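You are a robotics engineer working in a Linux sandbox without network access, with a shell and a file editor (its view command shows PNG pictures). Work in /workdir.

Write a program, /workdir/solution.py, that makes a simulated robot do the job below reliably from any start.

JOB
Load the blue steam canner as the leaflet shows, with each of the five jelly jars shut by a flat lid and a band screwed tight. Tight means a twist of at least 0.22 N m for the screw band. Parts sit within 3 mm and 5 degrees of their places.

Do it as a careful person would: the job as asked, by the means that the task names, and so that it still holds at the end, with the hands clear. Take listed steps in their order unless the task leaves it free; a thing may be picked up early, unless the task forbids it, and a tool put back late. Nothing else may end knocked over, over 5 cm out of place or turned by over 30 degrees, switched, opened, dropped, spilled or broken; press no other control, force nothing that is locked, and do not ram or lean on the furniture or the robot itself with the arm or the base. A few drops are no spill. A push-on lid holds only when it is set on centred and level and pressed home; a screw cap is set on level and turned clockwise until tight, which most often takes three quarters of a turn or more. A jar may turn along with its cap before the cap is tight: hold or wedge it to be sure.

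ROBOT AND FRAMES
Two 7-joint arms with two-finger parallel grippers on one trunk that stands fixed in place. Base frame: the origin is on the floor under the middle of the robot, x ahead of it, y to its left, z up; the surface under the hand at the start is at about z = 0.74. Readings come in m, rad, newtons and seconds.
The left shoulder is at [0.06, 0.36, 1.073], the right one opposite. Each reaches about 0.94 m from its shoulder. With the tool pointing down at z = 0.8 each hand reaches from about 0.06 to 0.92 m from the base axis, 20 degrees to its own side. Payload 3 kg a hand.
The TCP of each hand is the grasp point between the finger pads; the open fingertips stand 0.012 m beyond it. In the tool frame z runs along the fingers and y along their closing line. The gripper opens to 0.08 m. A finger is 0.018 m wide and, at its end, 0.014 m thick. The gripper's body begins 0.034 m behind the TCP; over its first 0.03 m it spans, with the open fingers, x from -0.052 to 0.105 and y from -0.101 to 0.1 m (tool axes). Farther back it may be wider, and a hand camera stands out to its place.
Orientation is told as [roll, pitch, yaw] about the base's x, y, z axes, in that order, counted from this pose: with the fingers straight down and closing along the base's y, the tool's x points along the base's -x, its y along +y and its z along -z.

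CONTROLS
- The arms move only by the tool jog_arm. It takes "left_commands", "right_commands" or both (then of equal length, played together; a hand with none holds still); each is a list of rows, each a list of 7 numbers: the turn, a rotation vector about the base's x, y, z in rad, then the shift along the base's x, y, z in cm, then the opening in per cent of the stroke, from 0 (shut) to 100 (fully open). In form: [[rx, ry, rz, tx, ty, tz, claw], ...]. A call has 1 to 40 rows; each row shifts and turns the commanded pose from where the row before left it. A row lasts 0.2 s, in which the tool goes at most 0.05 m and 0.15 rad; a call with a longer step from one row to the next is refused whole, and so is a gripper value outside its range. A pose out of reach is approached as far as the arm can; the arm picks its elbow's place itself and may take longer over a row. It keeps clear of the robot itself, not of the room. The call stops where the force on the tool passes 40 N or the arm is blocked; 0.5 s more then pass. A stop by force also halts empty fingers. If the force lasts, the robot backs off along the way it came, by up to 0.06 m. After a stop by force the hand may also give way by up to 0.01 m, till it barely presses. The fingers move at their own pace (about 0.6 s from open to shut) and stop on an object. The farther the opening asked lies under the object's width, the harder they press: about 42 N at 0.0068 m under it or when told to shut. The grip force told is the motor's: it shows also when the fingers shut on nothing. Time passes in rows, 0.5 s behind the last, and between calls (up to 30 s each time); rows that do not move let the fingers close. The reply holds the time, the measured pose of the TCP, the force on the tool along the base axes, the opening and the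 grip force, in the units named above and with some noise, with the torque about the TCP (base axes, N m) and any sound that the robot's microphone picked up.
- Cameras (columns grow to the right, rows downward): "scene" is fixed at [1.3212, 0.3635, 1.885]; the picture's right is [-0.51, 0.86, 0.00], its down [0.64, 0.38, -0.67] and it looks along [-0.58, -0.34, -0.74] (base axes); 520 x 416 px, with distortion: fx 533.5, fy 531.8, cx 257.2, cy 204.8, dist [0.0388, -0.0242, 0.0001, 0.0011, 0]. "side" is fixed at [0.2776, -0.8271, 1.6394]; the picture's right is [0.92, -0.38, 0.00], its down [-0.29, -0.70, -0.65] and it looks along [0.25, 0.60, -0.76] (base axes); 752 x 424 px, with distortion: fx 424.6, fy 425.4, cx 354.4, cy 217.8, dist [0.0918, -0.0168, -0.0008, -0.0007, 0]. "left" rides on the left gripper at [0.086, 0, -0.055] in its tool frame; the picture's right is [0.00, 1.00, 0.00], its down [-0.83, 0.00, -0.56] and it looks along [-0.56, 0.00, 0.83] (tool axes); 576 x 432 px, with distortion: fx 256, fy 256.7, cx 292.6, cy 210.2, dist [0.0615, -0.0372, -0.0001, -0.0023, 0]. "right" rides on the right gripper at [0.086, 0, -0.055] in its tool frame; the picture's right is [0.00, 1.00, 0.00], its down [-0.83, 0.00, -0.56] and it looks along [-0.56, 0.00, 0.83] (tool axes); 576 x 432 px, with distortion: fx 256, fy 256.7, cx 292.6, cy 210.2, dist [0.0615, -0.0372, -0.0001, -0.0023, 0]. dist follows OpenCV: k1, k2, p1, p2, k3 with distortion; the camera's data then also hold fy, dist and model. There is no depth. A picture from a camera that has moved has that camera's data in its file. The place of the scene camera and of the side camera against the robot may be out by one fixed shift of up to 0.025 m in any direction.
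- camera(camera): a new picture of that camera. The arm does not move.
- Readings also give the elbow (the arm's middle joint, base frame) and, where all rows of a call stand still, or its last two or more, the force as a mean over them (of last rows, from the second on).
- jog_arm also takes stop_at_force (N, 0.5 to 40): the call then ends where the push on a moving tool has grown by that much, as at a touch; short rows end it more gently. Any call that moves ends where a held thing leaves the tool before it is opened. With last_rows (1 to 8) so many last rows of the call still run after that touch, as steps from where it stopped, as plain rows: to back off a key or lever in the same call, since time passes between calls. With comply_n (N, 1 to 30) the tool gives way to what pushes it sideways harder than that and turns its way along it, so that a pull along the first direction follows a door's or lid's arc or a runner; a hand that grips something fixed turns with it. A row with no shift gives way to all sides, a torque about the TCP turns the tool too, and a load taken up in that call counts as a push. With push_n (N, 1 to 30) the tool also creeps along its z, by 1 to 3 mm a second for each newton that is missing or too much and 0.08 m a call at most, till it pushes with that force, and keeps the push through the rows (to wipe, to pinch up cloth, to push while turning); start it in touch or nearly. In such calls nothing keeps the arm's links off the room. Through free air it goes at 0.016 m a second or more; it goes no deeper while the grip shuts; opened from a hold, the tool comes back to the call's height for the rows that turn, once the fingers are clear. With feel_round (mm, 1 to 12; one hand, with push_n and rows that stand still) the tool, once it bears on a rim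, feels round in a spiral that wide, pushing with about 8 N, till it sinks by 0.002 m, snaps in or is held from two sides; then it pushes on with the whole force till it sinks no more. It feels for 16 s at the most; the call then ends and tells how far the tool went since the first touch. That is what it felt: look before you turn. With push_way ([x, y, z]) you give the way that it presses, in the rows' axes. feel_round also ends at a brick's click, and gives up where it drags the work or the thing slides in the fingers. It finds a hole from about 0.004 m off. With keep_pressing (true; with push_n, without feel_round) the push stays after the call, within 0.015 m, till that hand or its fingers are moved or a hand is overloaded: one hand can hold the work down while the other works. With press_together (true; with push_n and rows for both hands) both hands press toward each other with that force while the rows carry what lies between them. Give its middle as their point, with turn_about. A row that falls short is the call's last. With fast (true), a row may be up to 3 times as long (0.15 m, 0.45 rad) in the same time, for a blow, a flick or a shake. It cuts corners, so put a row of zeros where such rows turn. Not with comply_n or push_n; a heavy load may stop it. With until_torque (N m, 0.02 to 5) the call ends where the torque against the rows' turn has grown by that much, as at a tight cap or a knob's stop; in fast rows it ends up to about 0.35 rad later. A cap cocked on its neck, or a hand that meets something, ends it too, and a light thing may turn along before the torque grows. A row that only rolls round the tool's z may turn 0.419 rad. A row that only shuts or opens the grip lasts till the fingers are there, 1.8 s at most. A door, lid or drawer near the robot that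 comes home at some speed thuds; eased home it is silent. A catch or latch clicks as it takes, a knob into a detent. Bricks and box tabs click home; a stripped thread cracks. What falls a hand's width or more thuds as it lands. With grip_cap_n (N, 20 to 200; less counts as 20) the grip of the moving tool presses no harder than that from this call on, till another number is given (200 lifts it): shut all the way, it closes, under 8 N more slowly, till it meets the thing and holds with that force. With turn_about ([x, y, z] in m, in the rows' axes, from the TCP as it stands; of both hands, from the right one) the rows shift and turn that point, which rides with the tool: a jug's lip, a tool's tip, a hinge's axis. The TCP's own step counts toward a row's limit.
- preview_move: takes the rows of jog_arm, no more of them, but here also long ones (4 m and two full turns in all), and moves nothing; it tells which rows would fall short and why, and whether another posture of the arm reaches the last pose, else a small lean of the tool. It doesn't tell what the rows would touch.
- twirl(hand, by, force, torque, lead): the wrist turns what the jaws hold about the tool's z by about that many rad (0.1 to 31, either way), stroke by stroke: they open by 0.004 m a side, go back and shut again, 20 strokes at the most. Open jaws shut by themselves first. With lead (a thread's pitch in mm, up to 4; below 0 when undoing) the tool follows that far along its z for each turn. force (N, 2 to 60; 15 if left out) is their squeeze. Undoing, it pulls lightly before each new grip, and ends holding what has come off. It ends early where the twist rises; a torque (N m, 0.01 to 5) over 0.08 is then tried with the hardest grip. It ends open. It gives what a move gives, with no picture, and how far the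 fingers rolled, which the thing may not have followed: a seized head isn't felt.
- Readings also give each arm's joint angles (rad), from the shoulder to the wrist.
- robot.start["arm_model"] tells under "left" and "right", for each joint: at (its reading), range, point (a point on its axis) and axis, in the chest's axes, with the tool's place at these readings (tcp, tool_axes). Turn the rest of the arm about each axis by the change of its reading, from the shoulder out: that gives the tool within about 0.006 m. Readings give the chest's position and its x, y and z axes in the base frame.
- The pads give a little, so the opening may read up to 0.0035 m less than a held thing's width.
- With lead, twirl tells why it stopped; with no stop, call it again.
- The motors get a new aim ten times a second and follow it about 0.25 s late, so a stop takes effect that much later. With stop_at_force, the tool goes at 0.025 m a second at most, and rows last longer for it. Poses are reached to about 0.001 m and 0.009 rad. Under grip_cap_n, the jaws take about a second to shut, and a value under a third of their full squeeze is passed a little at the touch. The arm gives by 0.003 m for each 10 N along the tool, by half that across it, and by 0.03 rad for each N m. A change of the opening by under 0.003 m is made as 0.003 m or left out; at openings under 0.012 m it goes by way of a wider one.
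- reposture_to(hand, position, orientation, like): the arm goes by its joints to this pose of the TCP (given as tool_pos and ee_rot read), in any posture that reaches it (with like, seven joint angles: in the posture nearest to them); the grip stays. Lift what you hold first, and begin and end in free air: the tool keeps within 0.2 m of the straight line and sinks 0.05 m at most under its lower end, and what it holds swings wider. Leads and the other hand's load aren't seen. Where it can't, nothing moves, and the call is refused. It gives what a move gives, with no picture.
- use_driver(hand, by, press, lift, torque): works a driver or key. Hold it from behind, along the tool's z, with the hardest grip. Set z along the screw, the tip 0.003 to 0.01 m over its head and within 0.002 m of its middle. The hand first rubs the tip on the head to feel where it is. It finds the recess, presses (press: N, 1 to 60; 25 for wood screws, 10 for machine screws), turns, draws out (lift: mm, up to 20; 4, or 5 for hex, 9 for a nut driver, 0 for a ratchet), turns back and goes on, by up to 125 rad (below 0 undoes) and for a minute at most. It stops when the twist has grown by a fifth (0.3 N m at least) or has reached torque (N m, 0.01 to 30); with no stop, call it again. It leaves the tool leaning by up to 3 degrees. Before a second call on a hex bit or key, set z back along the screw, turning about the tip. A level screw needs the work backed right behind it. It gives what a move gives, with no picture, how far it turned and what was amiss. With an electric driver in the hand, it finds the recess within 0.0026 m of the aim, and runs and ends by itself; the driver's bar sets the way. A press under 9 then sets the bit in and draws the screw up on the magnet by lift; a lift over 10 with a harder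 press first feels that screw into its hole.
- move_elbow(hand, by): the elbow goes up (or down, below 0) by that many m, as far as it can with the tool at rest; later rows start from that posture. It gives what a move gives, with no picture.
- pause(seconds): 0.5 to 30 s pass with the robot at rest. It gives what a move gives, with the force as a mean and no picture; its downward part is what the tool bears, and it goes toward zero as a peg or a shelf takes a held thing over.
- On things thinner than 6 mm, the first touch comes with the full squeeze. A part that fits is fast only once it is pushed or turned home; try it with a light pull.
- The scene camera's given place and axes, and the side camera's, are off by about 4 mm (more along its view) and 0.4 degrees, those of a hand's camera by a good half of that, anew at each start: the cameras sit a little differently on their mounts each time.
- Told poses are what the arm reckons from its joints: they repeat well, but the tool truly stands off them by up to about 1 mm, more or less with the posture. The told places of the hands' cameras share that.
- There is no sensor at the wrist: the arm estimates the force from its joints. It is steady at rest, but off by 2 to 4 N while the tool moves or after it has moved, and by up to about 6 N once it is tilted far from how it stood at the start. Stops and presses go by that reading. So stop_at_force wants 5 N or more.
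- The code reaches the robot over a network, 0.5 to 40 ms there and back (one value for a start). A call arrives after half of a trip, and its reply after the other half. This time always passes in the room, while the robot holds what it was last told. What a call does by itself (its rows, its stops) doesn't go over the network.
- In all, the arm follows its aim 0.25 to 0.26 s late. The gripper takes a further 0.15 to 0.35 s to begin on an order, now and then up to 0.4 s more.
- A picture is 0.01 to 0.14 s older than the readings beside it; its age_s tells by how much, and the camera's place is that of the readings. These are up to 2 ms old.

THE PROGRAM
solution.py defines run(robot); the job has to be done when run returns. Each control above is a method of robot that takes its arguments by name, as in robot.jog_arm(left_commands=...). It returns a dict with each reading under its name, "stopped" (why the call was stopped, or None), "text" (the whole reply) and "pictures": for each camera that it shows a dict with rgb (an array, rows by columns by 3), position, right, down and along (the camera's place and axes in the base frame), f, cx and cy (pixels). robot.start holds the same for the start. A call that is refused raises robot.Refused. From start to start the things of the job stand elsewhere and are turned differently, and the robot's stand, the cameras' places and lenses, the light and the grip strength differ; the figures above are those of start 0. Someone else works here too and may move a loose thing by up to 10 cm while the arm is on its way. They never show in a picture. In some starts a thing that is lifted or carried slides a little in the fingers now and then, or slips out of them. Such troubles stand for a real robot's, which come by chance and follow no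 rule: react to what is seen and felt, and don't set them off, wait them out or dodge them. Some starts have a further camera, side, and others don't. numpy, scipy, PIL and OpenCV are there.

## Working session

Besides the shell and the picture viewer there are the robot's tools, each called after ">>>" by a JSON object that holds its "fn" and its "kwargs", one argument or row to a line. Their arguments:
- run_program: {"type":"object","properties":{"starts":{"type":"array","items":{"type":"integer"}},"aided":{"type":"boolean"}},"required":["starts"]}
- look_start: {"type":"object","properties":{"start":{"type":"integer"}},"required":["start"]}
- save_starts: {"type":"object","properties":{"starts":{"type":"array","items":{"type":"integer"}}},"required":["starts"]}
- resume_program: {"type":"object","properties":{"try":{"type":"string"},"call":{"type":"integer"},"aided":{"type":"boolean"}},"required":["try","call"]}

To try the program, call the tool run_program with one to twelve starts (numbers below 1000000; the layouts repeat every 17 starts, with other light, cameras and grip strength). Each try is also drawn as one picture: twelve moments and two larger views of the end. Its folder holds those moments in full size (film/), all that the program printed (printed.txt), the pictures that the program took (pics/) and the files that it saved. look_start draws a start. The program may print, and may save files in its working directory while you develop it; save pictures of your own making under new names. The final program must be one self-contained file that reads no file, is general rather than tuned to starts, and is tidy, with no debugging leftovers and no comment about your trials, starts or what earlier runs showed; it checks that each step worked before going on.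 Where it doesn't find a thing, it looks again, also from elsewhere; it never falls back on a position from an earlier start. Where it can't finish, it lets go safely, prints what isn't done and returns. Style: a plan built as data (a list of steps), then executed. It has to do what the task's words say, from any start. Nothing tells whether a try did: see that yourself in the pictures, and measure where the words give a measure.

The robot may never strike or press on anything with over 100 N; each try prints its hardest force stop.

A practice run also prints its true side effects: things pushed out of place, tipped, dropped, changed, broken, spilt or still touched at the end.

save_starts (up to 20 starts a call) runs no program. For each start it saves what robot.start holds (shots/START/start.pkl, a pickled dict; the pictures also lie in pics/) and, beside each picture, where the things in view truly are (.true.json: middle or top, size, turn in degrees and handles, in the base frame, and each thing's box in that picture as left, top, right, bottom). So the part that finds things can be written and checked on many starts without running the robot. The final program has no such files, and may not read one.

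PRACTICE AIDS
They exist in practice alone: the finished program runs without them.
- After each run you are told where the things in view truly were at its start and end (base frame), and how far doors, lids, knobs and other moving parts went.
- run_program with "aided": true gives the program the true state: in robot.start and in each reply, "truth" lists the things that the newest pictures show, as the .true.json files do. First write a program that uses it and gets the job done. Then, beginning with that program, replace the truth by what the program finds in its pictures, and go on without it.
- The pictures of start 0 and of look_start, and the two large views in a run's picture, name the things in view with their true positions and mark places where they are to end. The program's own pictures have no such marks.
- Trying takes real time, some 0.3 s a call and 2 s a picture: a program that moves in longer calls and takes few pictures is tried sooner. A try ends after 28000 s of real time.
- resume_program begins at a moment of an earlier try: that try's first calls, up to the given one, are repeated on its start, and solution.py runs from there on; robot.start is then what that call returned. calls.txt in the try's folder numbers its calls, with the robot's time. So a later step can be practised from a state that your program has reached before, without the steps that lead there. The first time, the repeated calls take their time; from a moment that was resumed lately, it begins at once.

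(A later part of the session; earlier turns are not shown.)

>>> {"fn": "run_program", "kwargs": {
  "starts": [1,2,3,4,6,9],
  "aided": true
}}

```text
start 1: the program ran to its end; ended at 271 s after 216 calls; force stops 0; side effects: none; picture: runs/009_start1/film.png
truly, at the start (base frame, m): canner pan middle [0.727, -0.069, 0.759], turned -87.0 degrees; jar rack middle [0.831, -0.478, 0.771], turned -169.0 degrees; small jelly jar middle [0.553, 0.4, 0.769], turned -177.0 degrees; flat sealing lid middle [0.519, -0.249, 0.76], turned -95.0 degrees; small jelly jar middle [0.526, 0.303, 0.769], turned -171.0 degrees; flat sealing lid middle [0.513, -0.311, 0.76], turned -95.0 degrees; small jelly jar middle [0.56, 0.209, 0.769], turned -75.0 degrees; flat sealing lid middle [0.507, -0.374, 0.76], turned -95.0 degrees; small jelly jar middle [0.477, 0.066, 0.769], turned 28.0 degrees; flat sealing lid middle [0.502, -0.437, 0.76], turned -95.0 degrees; small jelly jar middle [0.758, 0.121, 0.769], turned 35.0 degrees; flat sealing lid middle [0.496, -0.5, 0.76], turned -95.0 degrees; glass canner dome middle [0.769, 0.334, 0.787], turned 133.0 degrees; dial thermometer middle [0.6, -0.068, 0.763], turned 175.0 degrees; screw band middle [0.563, -0.128, 0.746], turned -83.0 degrees; screw band middle [0.603, -0.291, 0.746], turned -105.0 degrees
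truly, at the end (base frame, m): canner pan middle [0.727, -0.069, 0.759], turned -87.0 degrees; jar rack middle [0.728, -0.067, 0.775], turned -136.0 degrees; small jelly jar middle [0.757, -0.014, 0.784], turned 150.0 degrees; flat sealing lid middle [0.789, -0.078, 0.813], turned -159.0 degrees; small jelly jar middle [0.736, -0.126, 0.784], turned 158.0 degrees; flat sealing lid middle [0.737, -0.126, 0.813], turned -162.0 degrees; small jelly jar middle [0.675, -0.094, 0.784], turned -93.0 degrees; flat sealing lid middle [0.757, -0.014, 0.813], turned -154.0 degrees; small jelly jar middle [0.788, -0.078, 0.784], turned 32.0 degrees; flat sealing lid middle [0.675, -0.093, 0.813], turned -157.0 degrees; small jelly jar middle [0.687, -0.023, 0.784], turned 23.0 degrees; flat sealing lid middle [0.686, -0.024, 0.813], turned -153.0 degrees; glass canner dome middle [0.726, -0.07, 0.815], turned 102.0 degrees; dial thermometer middle [0.6, -0.068, 0.763], turned 175.0 degrees; screw band middle [0.563, -0.128, 0.746], turned -83.0 degrees; screw band middle [0.603, -0.291, 0.746], turned -105.0 degrees
ean 0.0
  grip t 129.1 w 0.0508 off [  1.6   0.2 -15.6] tilt 0
  lift t 130.3 w 0.0508 off [  0.8  -0.4 -15.7] tilt 0
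  carry t 131.8 w 0.0508 off [  1.2   0.1 -15.7] tilt 0
  hover t 132.8 w 0.0508 off [  1.3  -0.3 -15.8] tilt 0
  touch t 136.2 w 0.0508 off [  1.   -0.6 -15.8] tilt 0
   dz -0.2
   end [0.686, -0.023, 0.784] 0 err [-0.3  0.8]
flat sealing lid 0 right lean 0.0
  grip t 152.6 w 0.0435 off [-1.4 -0.1 -8.1] tilt 0
  lift t 153.8 w 0.0435 off [-0.8 -0.1 -8.9] tilt 0
  carry t 156.1 w 0.0435 off [-0.2  0.4 -9.3] tilt 0
  hover t 156.9 w 0.0435 off [-0.4  1.  -8.5] tilt 0
  touch t 160.1 w 0.0435 off [-0.7  0.4 -9.1] tilt 0
   dz 4.1
   end [0.789, -0.078, 0.813] 0 err [1. 0.]
flat sealing lid 1 right lean 0.0
  grip t 170.7 w 0.043 off [-1.   0.2 -8.8] tilt 0
  lift t 171.9 w 0.0432 off [-0.3  0.  -9.2] tilt 0
  carry t 174.2 w 0.043 off [-0.8 -0.2 -9.7] tilt 0
  hover t 175.0 w 0.043 off [-1.3  0.  -9.1] tilt 0
  touch t 178.3 w 0.043 off [-1.1  0.1 -9.1] tilt 0
   dz 4.1
   end [0.736, -0.126, 0.813] 0 err [1. 1.]
flat sealing lid 2 right lean 0.0
  grip t 190.5 w 0.043 off [-1.  -0.1 -9.7] tilt 0
  lift t 192.4 w 0.043 off [-0.9  0.  -9.7] tilt 0
  carry t 195.3 w 0.043 off [ -0.9   0.5 -10.2] tilt 0
  hover t 196.2 w 0.043 off [ -1.1  -0.2 -10.3] tilt 0
  touch t 199.5 w 0.043 off [-1.   0.2 -9.9] tilt 0
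   dz 3.9
   end [0.757, -0.014, 0.813] 0 err [0. 0.]
flat sealing lid 3 right lean 0.0
  grip t 211.3 w 0.044 off [-0.4  0.2 -9.9] tilt 0
  lift t 212.4 w 0.044 off [ -0.1   0.4 -10.7] tilt 0
  carry t 214.8 w 0.044 off [ -0.6   0.7 -10.3] tilt 0
  hover t 215.5 w 0.044 off [ -0.6   0.2 -10. ] tilt 0
  touch t 218.9 w 0.044 off [ -0.3   0.  -10.1] tilt 0
   dz 4.1
   end [0.675, -0.093, 0.813] 0 err [1. 1.]
flat sealing lid 4 right lean 0.0
  grip t 231.2 w 0.044 off [-0.8 -0.4 -9.5] tilt 0
  lift t 232.4 w 0.044 off [-0.8 -0.4 -9.9] tilt 0
  carry t 235.3 w 0.044 off [ -1.2   0.5 -10.7] tilt 0
  hover t 236.2 w 0.044 off [-1.   0.  -9.8] tilt 0
  touch t 239.5 w 0.044 off [ -0.8   0.2 -10. ] tilt 0
   dz 4.0
   end [0.686, -0.024, 0.813] 0 err [ 0. -1.]
glass canner dome 0 left lean 0.03
  grip t 255.9 w 0.0348 off [  1.    0.8 -39.8] tilt 0
  lift t 257.2 w 0.0348 off [  0.4   0.6 -40.2] tilt 0
  carry t 259.7 w 0.0348 off [  0.4   0.3 -39.7] tilt 0
  hover t 260.5 w 0.0348 off [  0.7  -0.3 -40.2] tilt 0
  touch t 264.0 w 0.0348 off [  0.5  -0.3 -39.9] tilt 0
   dz -0.1
   end [0.726, -0.07, 0.815] 0 err [-1. -1.]
real 1798481008.0434494

start 2: the program ran to its end; ended at 236 s after 198 calls; force stops 0; side effects: none; picture: runs/009_start2/film.png
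truly, at the start (base frame, m): canner pan middle [0.76, -0.04, 0.759], turned -90.0 degrees; jar rack middle [0.817, -0.427, 0.771], turned 87.0 degrees; small jelly jar middle [0.701, 0.328, 0.769], turned 169.0 degrees; flat sealing lid middle [0.573, -0.194, 0.76], turned -90.0 degrees; small jelly jar middle [0.623, 0.308, 0.769], turned -4.0 degrees; flat sealing lid middle [0.573, -0.257, 0.76], turned -90.0 degrees; small jelly jar middle [0.577, 0.139, 0.769], turned -146.0 degrees; flat sealing lid middle [0.573, -0.32, 0.76], turned -90.0 degrees; small jelly jar middle [0.549, 0.005, 0.769], turned 114.0 degrees; flat sealing lid middle [0.573, -0.383, 0.76], turned -90.0 degrees; small jelly jar middle [0.758, 0.189, 0.769], turned -94.0 degrees; flat sealing lid middle [0.573, -0.446, 0.76], turned -90.0 degrees; glass canner dome middle [0.926, 0.303, 0.787], turned 85.0 degrees; dial thermometer middle [0.648, -0.18, 0.752], turned 59.0 degrees; screw band middle [0.593, -0.105, 0.746], turned -92.0 degrees; screw band middle [0.645, -0.26, 0.746], turned -90.0 degrees
truly, at the end (base frame, m): canner pan middle [0.76, -0.04, 0.759], turned -90.0 degrees; jar rack middle [0.761, -0.04, 0.775], turned 115.0 degrees; small jelly jar middle [0.754, 0.021, 0.784], turned 145.0 degrees; flat sealing lid middle [0.802, -0.084, 0.813], turned -159.0 degrees; small jelly jar middle [0.732, -0.091, 0.784], turned -34.0 degrees; flat sealing lid middle [0.733, -0.091, 0.813], turned -159.0 degrees; small jelly jar middle [0.814, -0.014, 0.784], turned -151.0 degrees; flat sealing lid middle [0.755, 0.021, 0.813], turned -151.0 degrees; small jelly jar middle [0.801, -0.084, 0.784], turned 123.0 degrees; flat sealing lid middle [0.701, -0.028, 0.813],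 turned -153.0 degrees; small jelly jar middle [0.701, -0.028, 0.784], turned -112.0 degrees; flat sealing lid middle [0.573, -0.446, 0.76], turned -90.0 degrees; glass canner dome middle [0.761, -0.039, 0.815], turned 59.0 degrees; dial thermometer middle [0.648, -0.18, 0.752], turned 59.0 degrees; screw band middle [0.593, -0.105, 0.746], turned -92.0 degrees; screw band middle [0.645, -0.26, 0.746], turned -90.0 degrees
 0.0
  grip t 103.9 w 0.0508 off [ -0.5   0.  -15.9] tilt 0
  lift t 105.0 w 0.0508 off [ -0.8   0.  -16.2] tilt 0
  carry t 106.9 w 0.0508 off [  0.2   0.  -16.3] tilt 0
  hover t 107.8 w 0.0508 off [  0.3   0.1 -16.2] tilt 0
  touch t 111.3 w 0.0508 off [ -0.3   0.7 -16.2] tilt 0
   dz 0.2
   end [0.751, 0.019, 0.784] 0 err [-0.6  0.6]
small jelly jar 4 left lean 0.0
  grip t 120.7 w 0.0505 off [  0.4   0.4 -15.7] tilt 0
  lift t 121.8 w 0.0505 off [  0.5   0.4 -15.9] tilt 0
  carry t 123.5 w 0.0505 off [  0.6  -0.1 -15.4] tilt 0
  hover t 124.6 w 0.0505 off [  0.6   0.1 -15.8] tilt 0
  touch t 128.0 w 0.0505 off [  0.3   0.4 -15.8] tilt 0
   dz -0.2
   end [0.701, -0.029, 0.784] 0 err [0.1 1.6]
flat sealing lid 0 right lean 0.0
  grip t 144.1 w 0.044 off [ 0.4  1.2 -9.1] tilt 0
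  lift t 145.2 w 0.044 off [ 0.1  0.9 -9.3] tilt 0
  carry t 147.6 w 0.044 off [ 0.9 -0.3 -9.2] tilt 0
  hover t 148.5 w 0.044 off [ 0.8  0.7 -9.2] tilt 0
  touch t 151.7 w 0.044 off [ 0.6  0.3 -9.6] tilt 0
   dz 3.6
   end [0.802, -0.084, 0.813] 0 err [1. 1.]
skip flat sealing lid 1
flat sealing lid 1 right lean 0.0
  grip t 162.0 w 0.044 off [-0.4  0.7 -9.4] tilt 0
  lift t 163.2 w 0.044 off [-0.3  0.4 -9.3] tilt 0
  carry t 165.5 w 0.044 off [ 1.3  0.  -9.4] tilt 0
  hover t 166.2 w 0.044 off [ 0.6 -0.3 -9.1] tilt 0
  touch t 169.5 w 0.044 off [ 1.2  0.2 -9.5] tilt 0
   dz 3.5
   end [0.733, -0.091, 0.813] 0 err [1. 1.]
flat sealing lid 2 right lean 0.0
  grip t 180.0 w 0.044 off [ 0.3  0.4 -9.4] tilt 0
  lift t 181.1 w 0.043 off [-0.4  0.4 -9.3] tilt 0
  carry t 183.6 w 0.043 off [ 0.8 -0.1 -9.4] tilt 0
  hover t 184.3 w 0.043 off [ 0.2  0.1 -9.4] tilt 0
  touch t 187.5 w 0.043 off [ 0.8  0.2 -9.6] tilt 0
   dz 3.6
   end [0.755, 0.021, 0.813] 0 err [1. 0.]
flat sealing lid 3 right lean 0.0
  grip t 198.0 w 0.044 off [ 0.  -0.1 -8.5] tilt 0
  lift t 199.1 w 0.044 off [ 0.3 -0.6 -8.8] tilt 0
  carry t 201.7 w 0.044 off [ 0.3 -0.6 -9.2] tilt 0
  hover t 202.4 w 0.044 off [ 0.3 -0.2 -8.5] tilt 0
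  touch t 205.6 w 0.044 off [-0.1  0.  -8.4] tilt 0
   dz 3.4
   end [0.701, -0.028, 0.813] 0 err [0. 1.]
glass canner dome 0 left lean 0.45
  grip t 221.7 w 0.036 off [ -0.5   0.1 -40.4] tilt 0
  lift t 223.0 w 0.036 off [ -0.8   0.4 -40.3] tilt 0
  carry t 225.3 w 0.036 off [ -0.8   0.8 -40.2] tilt 0
  hover t 226.2 w 0.036 off [ -0.7   0.9 -40.9] tilt 0
  touch t 229.6 w 0.036 off [ -0.5   1.1 -40.4] tilt 0
   dz 0.4
   end [0.761, -0.039, 0.815] 0 err [1. 1.]
real 1798480967.5669456

start 3: the program ran to its end; ended at 256 s after 212 calls; force stops 0; side effects: none; picture: runs/009_start3/film.png
truly, at the start (base frame, m): canner pan middle [0.708, -0.039, 0.759], turned -90.0 degrees; jar rack middle [0.751, -0.399, 0.771], turned -90.0 degrees; small jelly jar middle [0.479, 0.318, 0.769], turned -164.0 degrees; flat sealing lid middle [0.504, -0.137, 0.76], turned -87.0 degrees; small jelly jar middle [0.563, 0.278, 0.769], turned -95.0 degrees; flat sealing lid middle [0.508, -0.2, 0.76], turned -87.0 degrees; small jelly jar middle [0.493, 0.193, 0.769], turned -100.0 degrees; flat sealing lid middle [0.512, -0.263, 0.76], turned -87.0 degrees; small jelly jar middle [0.498, 0.08, 0.769], turned 77.0 degrees; flat sealing lid middle [0.515, -0.326, 0.76], turned -87.0 degrees; small jelly jar middle [0.72, 0.141, 0.769], turned 20.0 degrees; flat sealing lid middle [0.519, -0.389, 0.76], turned -87.0 degrees; glass canner dome middle [0.759, 0.347, 0.787], turned -118.0 degrees; dial thermometer middle [0.835, -0.239, 0.752], turned 141.0 degrees; screw band middle [0.595, -0.18, 0.746], turned -90.0 degrees; screw band middle [0.595, -0.26, 0.746], turned -90.0 degrees
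truly, at the end (base frame, m): canner pan middle [0.708, -0.039, 0.759], turned -90.0 degrees; jar rack middle [0.709, -0.037, 0.775], turned -59.0 degrees; small jelly jar middle [0.769, -0.042, 0.784], turned 172.0 degrees; flat sealing lid middle [0.769, -0.042, 0.813], turned -156.0 degrees; small jelly jar middle [0.657, -0.067, 0.784], turned -121.0 degrees; flat sealing lid middle [0.722, -0.096, 0.813], turned -158.0 degrees; small jelly jar middle [0.722, -0.096, 0.784], turned -112.0 degrees; flat sealing lid middle [0.734, 0.018, 0.813], turned -150.0 degrees; small jelly jar middle [0.733, 0.018, 0.784], turned 83.0 degrees; flat sealing lid middle [0.657, -0.068, 0.813], turned -154.0 degrees; small jelly jar middle [0.664, 0.003, 0.784], turned 8.0 degrees; flat sealing lid middle [0.664, 0.004, 0.813], turned -148.0 degrees; glass canner dome middle [0.707, -0.04, 0.815], turned -149.0 degrees; dial thermometer middle [0.835, -0.239, 0.752], turned 141.0 degrees; screw band middle [0.595, -0.18, 0.746], turned -90.0 degrees; screw band middle [0.595, -0.26, 0.746], turned -90.0 degrees
n 0.0
  grip t 123.1 w 0.0511 off [  0.8  -1.  -15.5] tilt 0
  lift t 124.2 w 0.0511 off [  0.7  -0.7 -15.2] tilt 0
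  carry t 125.6 w 0.0511 off [  0.6  -0.2 -15.2] tilt 0
  hover t 126.5 w 0.0511 off [  0.5  -0.9 -15.8] tilt 0
  touch t 129.9 w 0.0511 off [  1.1  -0.9 -15.5] tilt 0
   dz -0.5
   end [0.664, 0.003, 0.784] 0 err [0.3 0.6]
flat sealing lid 0 right lean 0.0
  grip t 144.9 w 0.0444 off [  0.2  -0.6 -10.5] tilt 0
  lift t 146.0 w 0.0444 off [ -0.1  -1.2 -10.9] tilt 0
  carry t 148.3 w 0.0444 off [ -1.2  -0.2 -10.5] tilt 0
  hover t 149.1 w 0.0444 off [ -0.4  -0.5 -11.1] tilt 0
  touch t 152.4 w 0.0444 off [ -0.4  -0.5 -10.2] tilt 0
   dz 3.2
   end [0.769, -0.042, 0.813] 0 err [0. 0.]
flat sealing lid 1 right lean 0.0
  grip t 162.6 w 0.0444 off [ 0.1 -0.2 -8.9] tilt 0
  lift t 163.7 w 0.0444 off [ 0.2 -0.4 -9.4] tilt 0
  carry t 166.0 w 0.0444 off [-0.3  0.3 -9.8] tilt 0
  hover t 166.8 w 0.0444 off [-0.1  0.2 -9.6] tilt 0
  touch t 170.0 w 0.0444 off [-0.3 -0.1 -9.4] tilt 0
   dz 3.4
   end [0.722, -0.096, 0.813] 0 err [0. 0.]
flat sealing lid 2 right lean 0.0
  grip t 180.1 w 0.0444 off [-0.2 -0.1 -9. ] tilt 0
  lift t 181.2 w 0.0444 off [-0.5  0.5 -9.2] tilt 0
  carry t 183.4 w 0.0444 off [ 0.5  0.6 -9. ] tilt 1
  hover t 184.1 w 0.0444 off [ 0.   0.  -9.4] tilt 0
  touch t 187.4 w 0.0444 off [-0.3  0.1 -9.6] tilt 0
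   dz 3.6
   end [0.734, 0.018, 0.813] 0 err [2. 0.]
flat sealing lid 3 right lean 0.0
  grip t 197.9 w 0.0444 off [-0.5  0.3 -9. ] tilt 0
  lift t 199.0 w 0.0444 off [ 0.  -0.2 -9.4] tilt 0
  carry t 201.3 w 0.0444 off [ 0.2 -0.4 -9.4] tilt 0
  hover t 202.0 w 0.0444 off [ 0.   0.3 -8.7] tilt 0
  touch t 205.3 w 0.0444 off [ 0.3  0.2 -9.4] tilt 0
   dz 3.4
   end [0.657, -0.068, 0.813] 0 err [0. 0.]
flat sealing lid 4 right lean 0.0
  grip t 217.2 w 0.0444 off [-0.1  0.  -9.2] tilt 0
  lift t 218.3 w 0.0444 off [-0.3  0.4 -9.7] tilt 0
  carry t 221.5 w 0.0444 off [-0.3 -0.2 -9.3] tilt 0
  hover t 223.0 w 0.0444 off [-0.3 -0.4 -9.5] tilt 0
  touch t 226.3 w 0.0444 off [-0.1 -0.7 -9.5] tilt 0
   dz 3.5
   end [0.664, 0.004, 0.813] 0 err [0. 1.]
glass canner dome 0 left lean 0.0
  grip t 242.8 w 0.0359 off [ -0.5   0.1 -39.9] tilt 0
  lift t 243.9 w 0.0359 off [  0.3   0.3 -39.3] tilt 0
  carry t 246.2 w 0.0359 off [ -0.3  -0.1 -39.5] tilt 0
  hover t 246.9 w 0.0359 off [  0.   -0.2 -39.8] tilt 0
  touch t 250.3 w 0.0359 off [ -0.4  -0.3 -39.8] tilt 0
   dz -0.2
   end [0.707, -0.04, 0.815] 0 err [-1. -1.]
real 1798480990.2886848

start 4: the program ran to its end; ended at 253 s after 212 calls; force stops 0; side effects: none; picture: runs/009_start4/film.png
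truly, at the start (base frame, m): canner pan middle [0.66, 0.01, 0.759], turned -90.0 degrees; jar rack middle [0.691, -0.326, 0.771], turned -88.0 degrees; small jelly jar middle [0.483, 0.482, 0.769], turned -124.0 degrees; flat sealing lid middle [0.446, -0.147, 0.76], turned -90.0 degrees; small jelly jar middle [0.536, 0.378, 0.769], turned -13.0 degrees; flat sealing lid middle [0.446, -0.21, 0.76], turned -90.0 degrees; small jelly jar middle [0.474, 0.263, 0.769], turned 25.0 degrees; flat sealing lid middle [0.445, -0.273, 0.76], turned -90.0 degrees; small jelly jar middle [0.483, 0.101, 0.769], turned -67.0 degrees; flat sealing lid middle [0.445, -0.336, 0.76], turned -90.0 degrees; small jelly jar middle [0.613, 0.192, 0.769], turned 129.0 degrees; flat sealing lid middle [0.444, -0.399, 0.76], turned -90.0 degrees; glass canner dome middle [0.735, 0.387, 0.787], turned -65.0 degrees; dial thermometer middle [0.454, 0.021, 0.752], turned 163.0 degrees; screw band middle [0.48, -0.066, 0.746], turned -96.0 degrees; screw band middle [0.526, -0.212, 0.746], turned -93.0 degrees
truly, at the end (base frame, m): canner pan middle [0.66, 0.01, 0.759], turned -90.0 degrees; jar rack middle [0.661, 0.012, 0.775], turned -58.0 degrees; small jelly jar middle [0.676, -0.045, 0.784], turned -172.0 degrees; flat sealing lid middle [0.722, 0.009, 0.813], turned -151.0 degrees; small jelly jar middle [0.611, -0.021, 0.784], turned -49.0 degrees; flat sealing lid middle [0.674, -0.046, 0.814], turned -153.0 degrees; small jelly jar middle [0.722, 0.008, 0.784], turned 10.0 degrees; flat sealing lid middle [0.684, 0.068, 0.813], turned -146.0 degrees; small jelly jar middle [0.683, 0.068, 0.784], turned -60.0 degrees; flat sealing lid middle [0.612, -0.021, 0.813], turned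 -147.0 degrees; small jelly jar middle [0.615, 0.05, 0.784], turned 117.0 degrees; flat sealing lid middle [0.614, 0.05, 0.813], turned -145.0 degrees; glass canner dome middle [0.66, 0.011, 0.815], turned -97.0 degrees; dial thermometer middle [0.454, 0.021, 0.752], turned 163.0 degrees; screw band middle [0.48, -0.066, 0.746], turned -96.0 degrees; screw band middle [0.526, -0.212, 0.746], turned -93.0 degrees
]
small jelly jar 4 left lean 0.0
  grip t 117.8 w 0.0507 off [  0.5   0.4 -15. ] tilt 0
  lift t 118.9 w 0.0507 off [  0.6   0.1 -15.2] tilt 0
  carry t 120.2 w 0.0503 off [  1.   -0.5 -20.3] tilt 0
  hover t 121.1 w 0.0503 off [  1.1  -0.1 -20.7] tilt 0
  touch t 124.2 w 0.0503 off [  0.8  -0.3 -20.7] tilt 0
   dz 4.7
   end [0.614, 0.05, 0.784] 0 err [-1.  -0.6]
flat sealing lid 0 right lean 0.0
  grip t 139.3 w 0.0429 off [ 0.  -0.2 -8.8] tilt 0
  lift t 140.4 w 0.0429 off [ 0.9  0.3 -9.3] tilt 0
  carry t 142.5 w 0.0429 off [ 0.7  0.1 -9. ] tilt 0
  hover t 143.4 w 0.0429 off [ 0.9 -0.3 -9. ] tilt 0
  touch t 146.6 w 0.0429 off [ 1.3  0.  -9.4] tilt 0
   dz 3.4
   end [0.722, 0.009, 0.813] 0 err [0. 0.]
flat sealing lid 1 right lean 0.0
  grip t 156.8 w 0.0429 off [ 0.1  0.9 -9.6] tilt 0
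  lift t 158.0 w 0.0429 off [ 1.   1.  -9.8] tilt 0
  carry t 160.2 w 0.0429 off [ 2.   0.7 -9.4] tilt 0
  hover t 160.9 w 0.0429 off [ 1.8  0.7 -9.6] tilt 0
  touch t 164.2 w 0.0429 off [ 1.7  0.3 -9.6] tilt 0
   dz 3.6
   end [0.674, -0.046, 0.814] 3 err [-1. -1.]
flat sealing lid 2 right lean 0.0
  grip t 175.8 w 0.044 off [ 0.1  0.3 -8.8] tilt 0
  lift t 176.9 w 0.044 off [ 0.5  0.6 -9.1] tilt 0
  carry t 179.4 w 0.044 off [ 1.2  0.  -9. ] tilt 0
  hover t 180.1 w 0.044 off [ 1.1  0.5 -9.2] tilt 0
  touch t 183.4 w 0.044 off [ 1.3  0.6 -9.3] tilt 0
   dz 3.3
   end [0.684, 0.068, 0.813] 0 err [2. 1.]
flat sealing lid 3 right lean 0.0
  grip t 195.7 w 0.044 off [-0.2  0.3 -9.5] tilt 0
  lift t 196.8 w 0.044 off [ 0.9  0.3 -9.6] tilt 0
  carry t 198.9 w 0.044 off [ 1.7  0.7 -9.6] tilt 0
  hover t 199.6 w 0.044 off [ 1.1  0.5 -9.7] tilt 0
  touch t 202.8 w 0.044 off [ 1.6  0.1 -9.4] tilt 0
   dz 3.4
   end [0.612, -0.021, 0.813] 0 err [2. 0.]
flat sealing lid 4 right lean 0.0
  grip t 214.8 w 0.044 off [ 0.7  0.2 -9.8] tilt 0
  lift t 215.9 w 0.044 off [ 0.3  0.8 -9.5] tilt 0
  carry t 218.7 w 0.044 off [ 0.9  0.8 -9.9] tilt 0
  hover t 219.6 w 0.044 off [  1.   -0.1 -10. ] tilt 0
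  touch t 222.8 w 0.044 off [  1.7   0.8 -10.2] tilt 0
   dz 3.2
   end [0.614, 0.05, 0.813] 0 err [0. 0.]
glass canner dome 0 left lean 0.0
  grip t 238.7 w 0.0355 off [  0.7   0.2 -40. ] tilt 0
  lift t 239.9 w 0.0355 off [  0.1   0.4 -40.2] tilt 0
  carry t 242.6 w 0.0355 off [  0.6   0.  -40.4] tilt 0
  hover t 243.5 w 0.0355 off [  0.6   0.6 -40.4] tilt 0
  touch t 246.9 w 0.0355 off [  0.5   0.1 -40. ] tilt 0
   dz 0.0
   end [0.66, 0.011, 0.815] 0 err [0. 1.]
real 1798480985.1234853

start 6: the program ran to its end; ended at 143 s after 116 calls; force stops 0; side effects: none; picture: runs/009_start6/film.png
truly, at the start (base frame, m): canner pan middle [0.81, -0.09, 0.759], turned -90.0 degrees; jar rack middle [0.86, -0.406, 0.771], turned -90.0 degrees; small jelly jar middle [0.656, 0.282, 0.769], turned 86.0 degrees; flat sealing lid middle [0.609, -0.244, 0.76], turned -89.0 degrees; small jelly jar middle [0.561, 0.099, 0.769], turned -2.0 degrees; flat sealing lid middle [0.61, -0.307, 0.76], turned -89.0 degrees; small jelly jar middle [0.655, 0.118, 0.769], turned 115.0 degrees; flat sealing lid middle [0.611, -0.37, 0.76], turned -89.0 degrees; small jelly jar middle [0.617, -0.043, 0.769], turned -10.0 degrees; flat sealing lid middle [0.611, -0.433, 0.76], turned -89.0 degrees; small jelly jar middle [0.843, 0.101, 0.769], turned 150.0 degrees; flat sealing lid middle [0.612, -0.496, 0.76], turned -89.0 degrees; glass canner dome middle [0.876, 0.301, 0.787], turned 23.0 degrees; dial thermometer middle [0.92, -0.306, 0.768], turned 61.0 degrees; screw band middle [0.636, -0.139, 0.746], turned -109.0 degrees; screw band middle [0.701, -0.281, 0.746], turned -110.0 degrees
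truly, at the end (base frame, m): canner pan middle [0.81, -0.09, 0.759], turned -90.0 degrees; jar rack middle [0.81, -0.09, 0.775], turned -67.0 degrees; small jelly jar middle [0.755, -0.114, 0.784], turned 60.0 degrees; flat sealing lid middle [0.755, -0.114, 0.813], turned -160.0 degrees; small jelly jar middle [0.561, 0.099, 0.769], turned -2.0 degrees; flat sealing lid middle [0.771, -0.043, 0.813], turned -156.0 degrees; small jelly jar middle [0.655, 0.118, 0.769], turned 115.0 degrees; flat sealing lid middle [0.611, -0.37, 0.76], turned -89.0 degrees; small jelly jar middle [0.617, -0.043, 0.769], turned -10.0 degrees; flat sealing lid middle [0.611, -0.433, 0.76], turned -89.0 degrees; small jelly jar middle [0.771, -0.044, 0.784], turned 140.0 degrees; flat sealing lid middle [0.612, -0.496, 0.76], turned -89.0 degrees; glass canner dome middle [0.808, -0.09, 0.815], turned -4.0 degrees; dial thermometer middle [0.917, -0.308, 0.763], turned 58.0 degrees; screw band middle [0.636, -0.139, 0.746], turned -109.0 degrees; screw band middle [0.701, -0.281, 0.746], turned -110.0 degrees
jar rack 0 right lean 0.06
  grip t 18.8 w 0.0218 off [  0.5  -0.2 -24.6] tilt 0
  lift t 19.8 w 0.0218 off [  0.3   0.4 -25. ] tilt 0
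  carry t 22.2 w 0.0218 off [ -0.2   0.2 -24.4] tilt 0
  hover t 23.1 w 0.0218 off [ -0.4   0.9 -24.8] tilt 0
  touch t 26.6 w 0.0218 off [ -0.4   0.7 -24.5] tilt 0
   dz -0.5
   end [0.811, -0.09, 0.775] 0 err [1. 0.]
skip small jelly jar 1
skip small jelly jar 3
skip small jelly jar 2
small jelly jar 0 left lean -0.3
  grip t 44.0 w 0.0513 off [  0.8  -0.2 -15.8] tilt 0
  lift t 45.3 w 0.0513 off [  0.4  -0.2 -16. ] tilt 0
  carry t 47.8 w 0.0513 off [  1.   -0.7 -15.3] tilt 0
  hover t 48.7 w 0.0513 off [  0.2  -0.2 -15.5] tilt 1
  touch t 52.2 w 0.0513 off [  0.2  -0.5 -15.9] tilt 0
   dz -0.1
   end [0.755, -0.113, 0.784] 0 err [-0.8  0.4]
small jelly jar 4 left lean -0.21
  grip t 63.4 w 0.0506 off [  1.3  -0.6 -15.4] tilt 0
  lift t 64.6 w 0.0506 off [  1.   -0.1 -14.8] tilt 0
  carry t 66.0 w 0.0506 off [  1.1  -0.3 -15.1] tilt 0
  hover t 66.9 w 0.0506 off [  1.8  -0.6 -14.8] tilt 0
  touch t 70.3 w 0.0506 off [  1.3  -0.2 -15.2] tilt 0
   dz -0.8
   end [0.771, -0.043, 0.784] 0 err [-0.6  1.7]
flat sealing lid 0 right lean 0.0
  grip t 87.8 w 0.044 off [-0.1 -1.5 -9.2] tilt 0
  lift t 89.0 w 0.044 off [-0.8 -1.9 -9.8] tilt 0
  carry t 91.5 w 0.044 off [-1.9 -0.9 -9.7] tilt 0
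  hover t 92.2 w 0.044 off [-2.  -0.7 -9.2] tilt 0
  touch t 95.3 w 0.044 off [-1.7 -0.4 -9.5] tilt 0
   dz 3.5
   end [0.755, -0.114, 0.813] 0 err [0. 1.]
flat sealing lid 1 right lean 0.0
  grip t 105.7 w 0.044 off [ -0.2   0.4 -10.2] tilt 0
  lift t 106.8 w 0.044 off [ -0.6   0.5 -10.2] tilt 0
  carry t 109.1 w 0.044 off [ -0.2   0.  -10.6] tilt 0
  hover t 109.8 w 0.044 off [  0.    0.3 -10.9] tilt 0
  touch t 113.1 w 0.044 off [  0.6   0.3 -10.7] tilt 0
   dz 3.7
   end [0.771, -0.043, 0.813] 0 err [0. 0.]
glass canner dome 0 left lean 0.48
  grip t 128.7 w 0.0359 off [  2.    0.1 -41.6] tilt 0
  lift t 129.9 w 0.0359 off [  2.2  -0.1 -41.5] tilt 0
  carry t 132.2 w 0.0359 off [  1.7  -1.2 -41.8] tilt 0
  hover t 133.0 w 0.0359 off [  2.8  -1.4 -41.4] tilt 1
  touch t 136.4 w 0.0359 off [  1.9  -1.1 -42. ] tilt 0
   dz 2.0
   end [0.808, -0.09, 0.815] 0 err [-2.  0.]
real 1798480862.8971214

start 9: the program ran to its end; ended at 204 s after 168 calls; force stops 0; side effects: none; picture: runs/009_start9/film.png
truly, at the start (base frame, m): canner pan middle [0.748, 0.064, 0.759], turned -93.0 degrees; jar rack middle [0.753, -0.354, 0.771], turned -173.0 degrees; small jelly jar middle [0.653, 0.488, 0.769], turned -62.0 degrees; flat sealing lid middle [0.504, -0.055, 0.76], turned -87.0 degrees; small jelly jar middle [0.669, 0.378, 0.769], turned -86.0 degrees; flat sealing lid middle [0.506, -0.118, 0.76], turned -87.0 degrees; small jelly jar middle [0.536, 0.387, 0.769], turned 24.0 degrees; flat sealing lid middle [0.509, -0.181, 0.76], turned -87.0 degrees; small jelly jar middle [0.511, 0.194, 0.769], turned -52.0 degrees; flat sealing lid middle [0.512, -0.244, 0.76], turned -87.0 degrees; small jelly jar middle [0.615, 0.238, 0.769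], turned -88.0 degrees; flat sealing lid middle [0.515, -0.307, 0.76], turned -87.0 degrees; glass canner dome middle [0.852, 0.404, 0.787], turned 19.0 degrees; dial thermometer middle [0.793, -0.218, 0.763], turned 178.0 degrees; screw band middle [0.588, -0.058, 0.746], turned -89.0 degrees; screw band middle [0.594, -0.166, 0.746], turned -107.0 degrees
truly, at the end (base frame, m): canner pan middle [0.748, 0.064, 0.759], turned -93.0 degrees; jar rack middle [0.747, 0.062, 0.775], turned -140.0 degrees; small jelly jar middle [0.692, 0.038, 0.784], turned -99.0 degrees; flat sealing lid middle [0.75, 0.004, 0.814], turned -153.0 degrees; small jelly jar middle [0.708, 0.108, 0.784], turned -107.0 degrees; flat sealing lid middle [0.69, 0.038, 0.814], turned -148.0 degrees; small jelly jar middle [0.752, 0.002, 0.784], turned -4.0 degrees; flat sealing lid middle [0.509, -0.181, 0.76], turned -87.0 degrees; small jelly jar middle [0.805, 0.048, 0.784], turned -53.0 degrees; flat sealing lid middle [0.512, -0.244, 0.76], turned -87.0 degrees; small jelly jar middle [0.779, 0.113, 0.784], turned -94.0 degrees; flat sealing lid middle [0.515, -0.307, 0.76], turned -87.0 degrees; glass canner dome middle [0.748, 0.063, 0.815], turned -7.0 degrees; dial thermometer middle [0.793, -0.218, 0.763], turned 178.0 degrees; screw band middle [0.588, -0.058, 0.746], turned -89.0 degrees; screw band middle [0.594, -0.166, 0.746], turned -107.0 degrees
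] tilt 0
  carry t 71.8 w 0.0515 off [  0.4  -0.7 -16.5] tilt 0
  hover t 72.7 w 0.0515 off [  0.4  -1.2 -16.6] tilt 0
  touch t 76.2 w 0.0515 off [  0.7  -1.2 -15.9] tilt 0
   dz -0.1
   end [0.751, 0.005, 0.784] 0 err [-0.1  0.9]
small jelly jar 4 left lean 0.0
  grip t 87.3 w 0.051 off [ -1.4  -1.1 -15.8] tilt 0
  lift t 88.4 w 0.051 off [ -1.3  -0.2 -15.7] tilt 0
  carry t 89.9 w 0.051 off [ -1.2  -0.2 -15.3] tilt 0
  hover t 90.8 w 0.051 off [ -1.2  -0.3 -15.7] tilt 0
  touch t 94.2 w 0.051 off [ -0.9  -0.2 -15.7] tilt 0
   dz -0.3
   end [0.781, 0.114, 0.784] 0 err [ 0.3 -0.3]
small jelly jar 0 left lean 0.0
  grip t 105.8 w 0.0513 off [  0.3  -1.1 -15.8] tilt 0
  lift t 107.0 w 0.0513 off [ -0.3  -0.9 -15.4] tilt 0
  carry t 109.6 w 0.0513 off [ -0.1  -0.7 -15.8] tilt 0
  hover t 110.5 w 0.0513 off [ -0.5  -0.6 -16.1] tilt 0
  touch t 113.9 w 0.0513 off [ -0.8  -1.  -15.7] tilt 0
   dz -0.3
   end [0.692, 0.042, 0.784] 0 err [ 0.  -0.5]
small jelly jar 1 left lean 0.0
  grip t 124.3 w 0.0515 off [  0.5  -1.  -15.4] tilt 0
  lift t 125.4 w 0.0515 off [  0.2  -0.6 -15.3] tilt 0
  carry t 127.4 w 0.0515 off [  0.2  -1.3 -15.9] tilt 0
  hover t 128.5 w 0.0515 off [  0.2  -1.5 -15.3] tilt 0
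  touch t 132.0 w 0.0515 off [  0.7  -1.6 -15.4] tilt 0
   dz -0.6
   end [0.708, 0.108, 0.784] 0 err [-2.2 -2.6]
skip flat sealing lid 0
flat sealing lid 0 right lean 0.0
  grip t 149.7 w 0.0442 off [-0.5 -0.4 -9.3] tilt 0
  lift t 150.8 w 0.0442 off [ -0.6  -0.8 -10.1] tilt 0
  carry t 152.9 w 0.0442 off [-0.8 -0.9 -9.4] tilt 0
  hover t 153.8 w 0.0442 off [ -0.6  -0.7 -10.1] tilt 0
  touch t 157.1 w 0.0442 off [ -1.2  -0.5 -10. ] tilt 0
   dz 4.0
   end [0.75, 0.004, 0.814] 3 err [-2.  1.]
skip flat sealing lid 1
flat sealing lid 1 right lean 0.0
  grip t 167.1 w 0.0442 off [-1.   0.3 -9.2] tilt 0
  lift t 168.2 w 0.0442 off [-0.7  0.1 -9.6] tilt 0
  carry t 170.3 w 0.0442 off [-0.1  0.  -9.7] tilt 0
  hover t 171.0 w 0.0442 off [ -0.7  -0.2 -10. ] tilt 0
  touch t 174.2 w 0.0442 off [-1.1  0.  -9.5] tilt 0
   dz 4.5
   end [0.69, 0.038, 0.814] 3 err [-1.  0.]
skip flat sealing lid 2
glass canner dome 0 left lean 0.03
  grip t 190.1 w 0.035 off [  0.8  -0.6 -39.7] tilt 0
  lift t 191.2 w 0.035 off [  0.6  -0.9 -40.2] tilt 0
  carry t 193.3 w 0.035 off [  0.5  -0.4 -39.7] tilt 0
  hover t 194.2 w 0.035 off [  0.5  -1.2 -39.8] tilt 0
  touch t 197.5 w 0.035 off [ -0.3  -0.6 -39.8] tilt 0
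   dz -0.2
   end [0.748, 0.063, 0.815] 0 err [ 0. -1.]
real 1798480940.3005545
```

```bash
cd /workdir; ls runs; for r in runs/009* runs/01*; do echo == $r; tail -1 $r/calls.txt; grep -E 'STOP|SOUND|moved|skip|real|Error' $r/printed.txt | cut -c1-220; done
```

```text
002_start0
003_start0
004_start0
005_start0
006_start0
007_start0
008_start0
009_start1
009_start2
009_start3
009_start4
009_start6
009_start9
== runs/009_start1
216 271.2 s jog_arm
   moved look 62.0 small jelly jar [0.526 0.303 0.769] [0.555 0.309 0.769] 0
   moved look 62.8 small jelly jar [0.555 0.309 0.769] [0.624 0.324 0.769] 0
real 1798481008.0434494
== runs/009_start2
198 235.7 s jog_arm
   moved look 39.7 small jelly jar [0.549 0.005 0.769] [0.604 0.022 0.769] 0
skip flat sealing lid 1
real 1798480967.5669456
== runs/009_start3
212 256.4 s jog_arm
real 1798480990.2886848
== runs/009_start4
212 253.3 s jog_arm
real 1798480985.1234853
== runs/009_start6
116 143.0 s jog_arm
skip small jelly jar 1
skip small jelly jar 3
skip small jelly jar 2
real 1798480862.8971214
== runs/009_start9
168 204.1 s jog_arm
   moved look 41.5 small jelly jar [0.511 0.194 0.769] [0.545 0.15  0.769] 0
skip flat sealing lid 0
skip flat sealing lid 1
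skip flat sealing lid 2
real 1798480940.3005545
== runs/01*tail: cannot open 'runs/01*/calls.txt' for reading: No such file or directory
grep: runs/01*/printed.txt: No such file or directory
```

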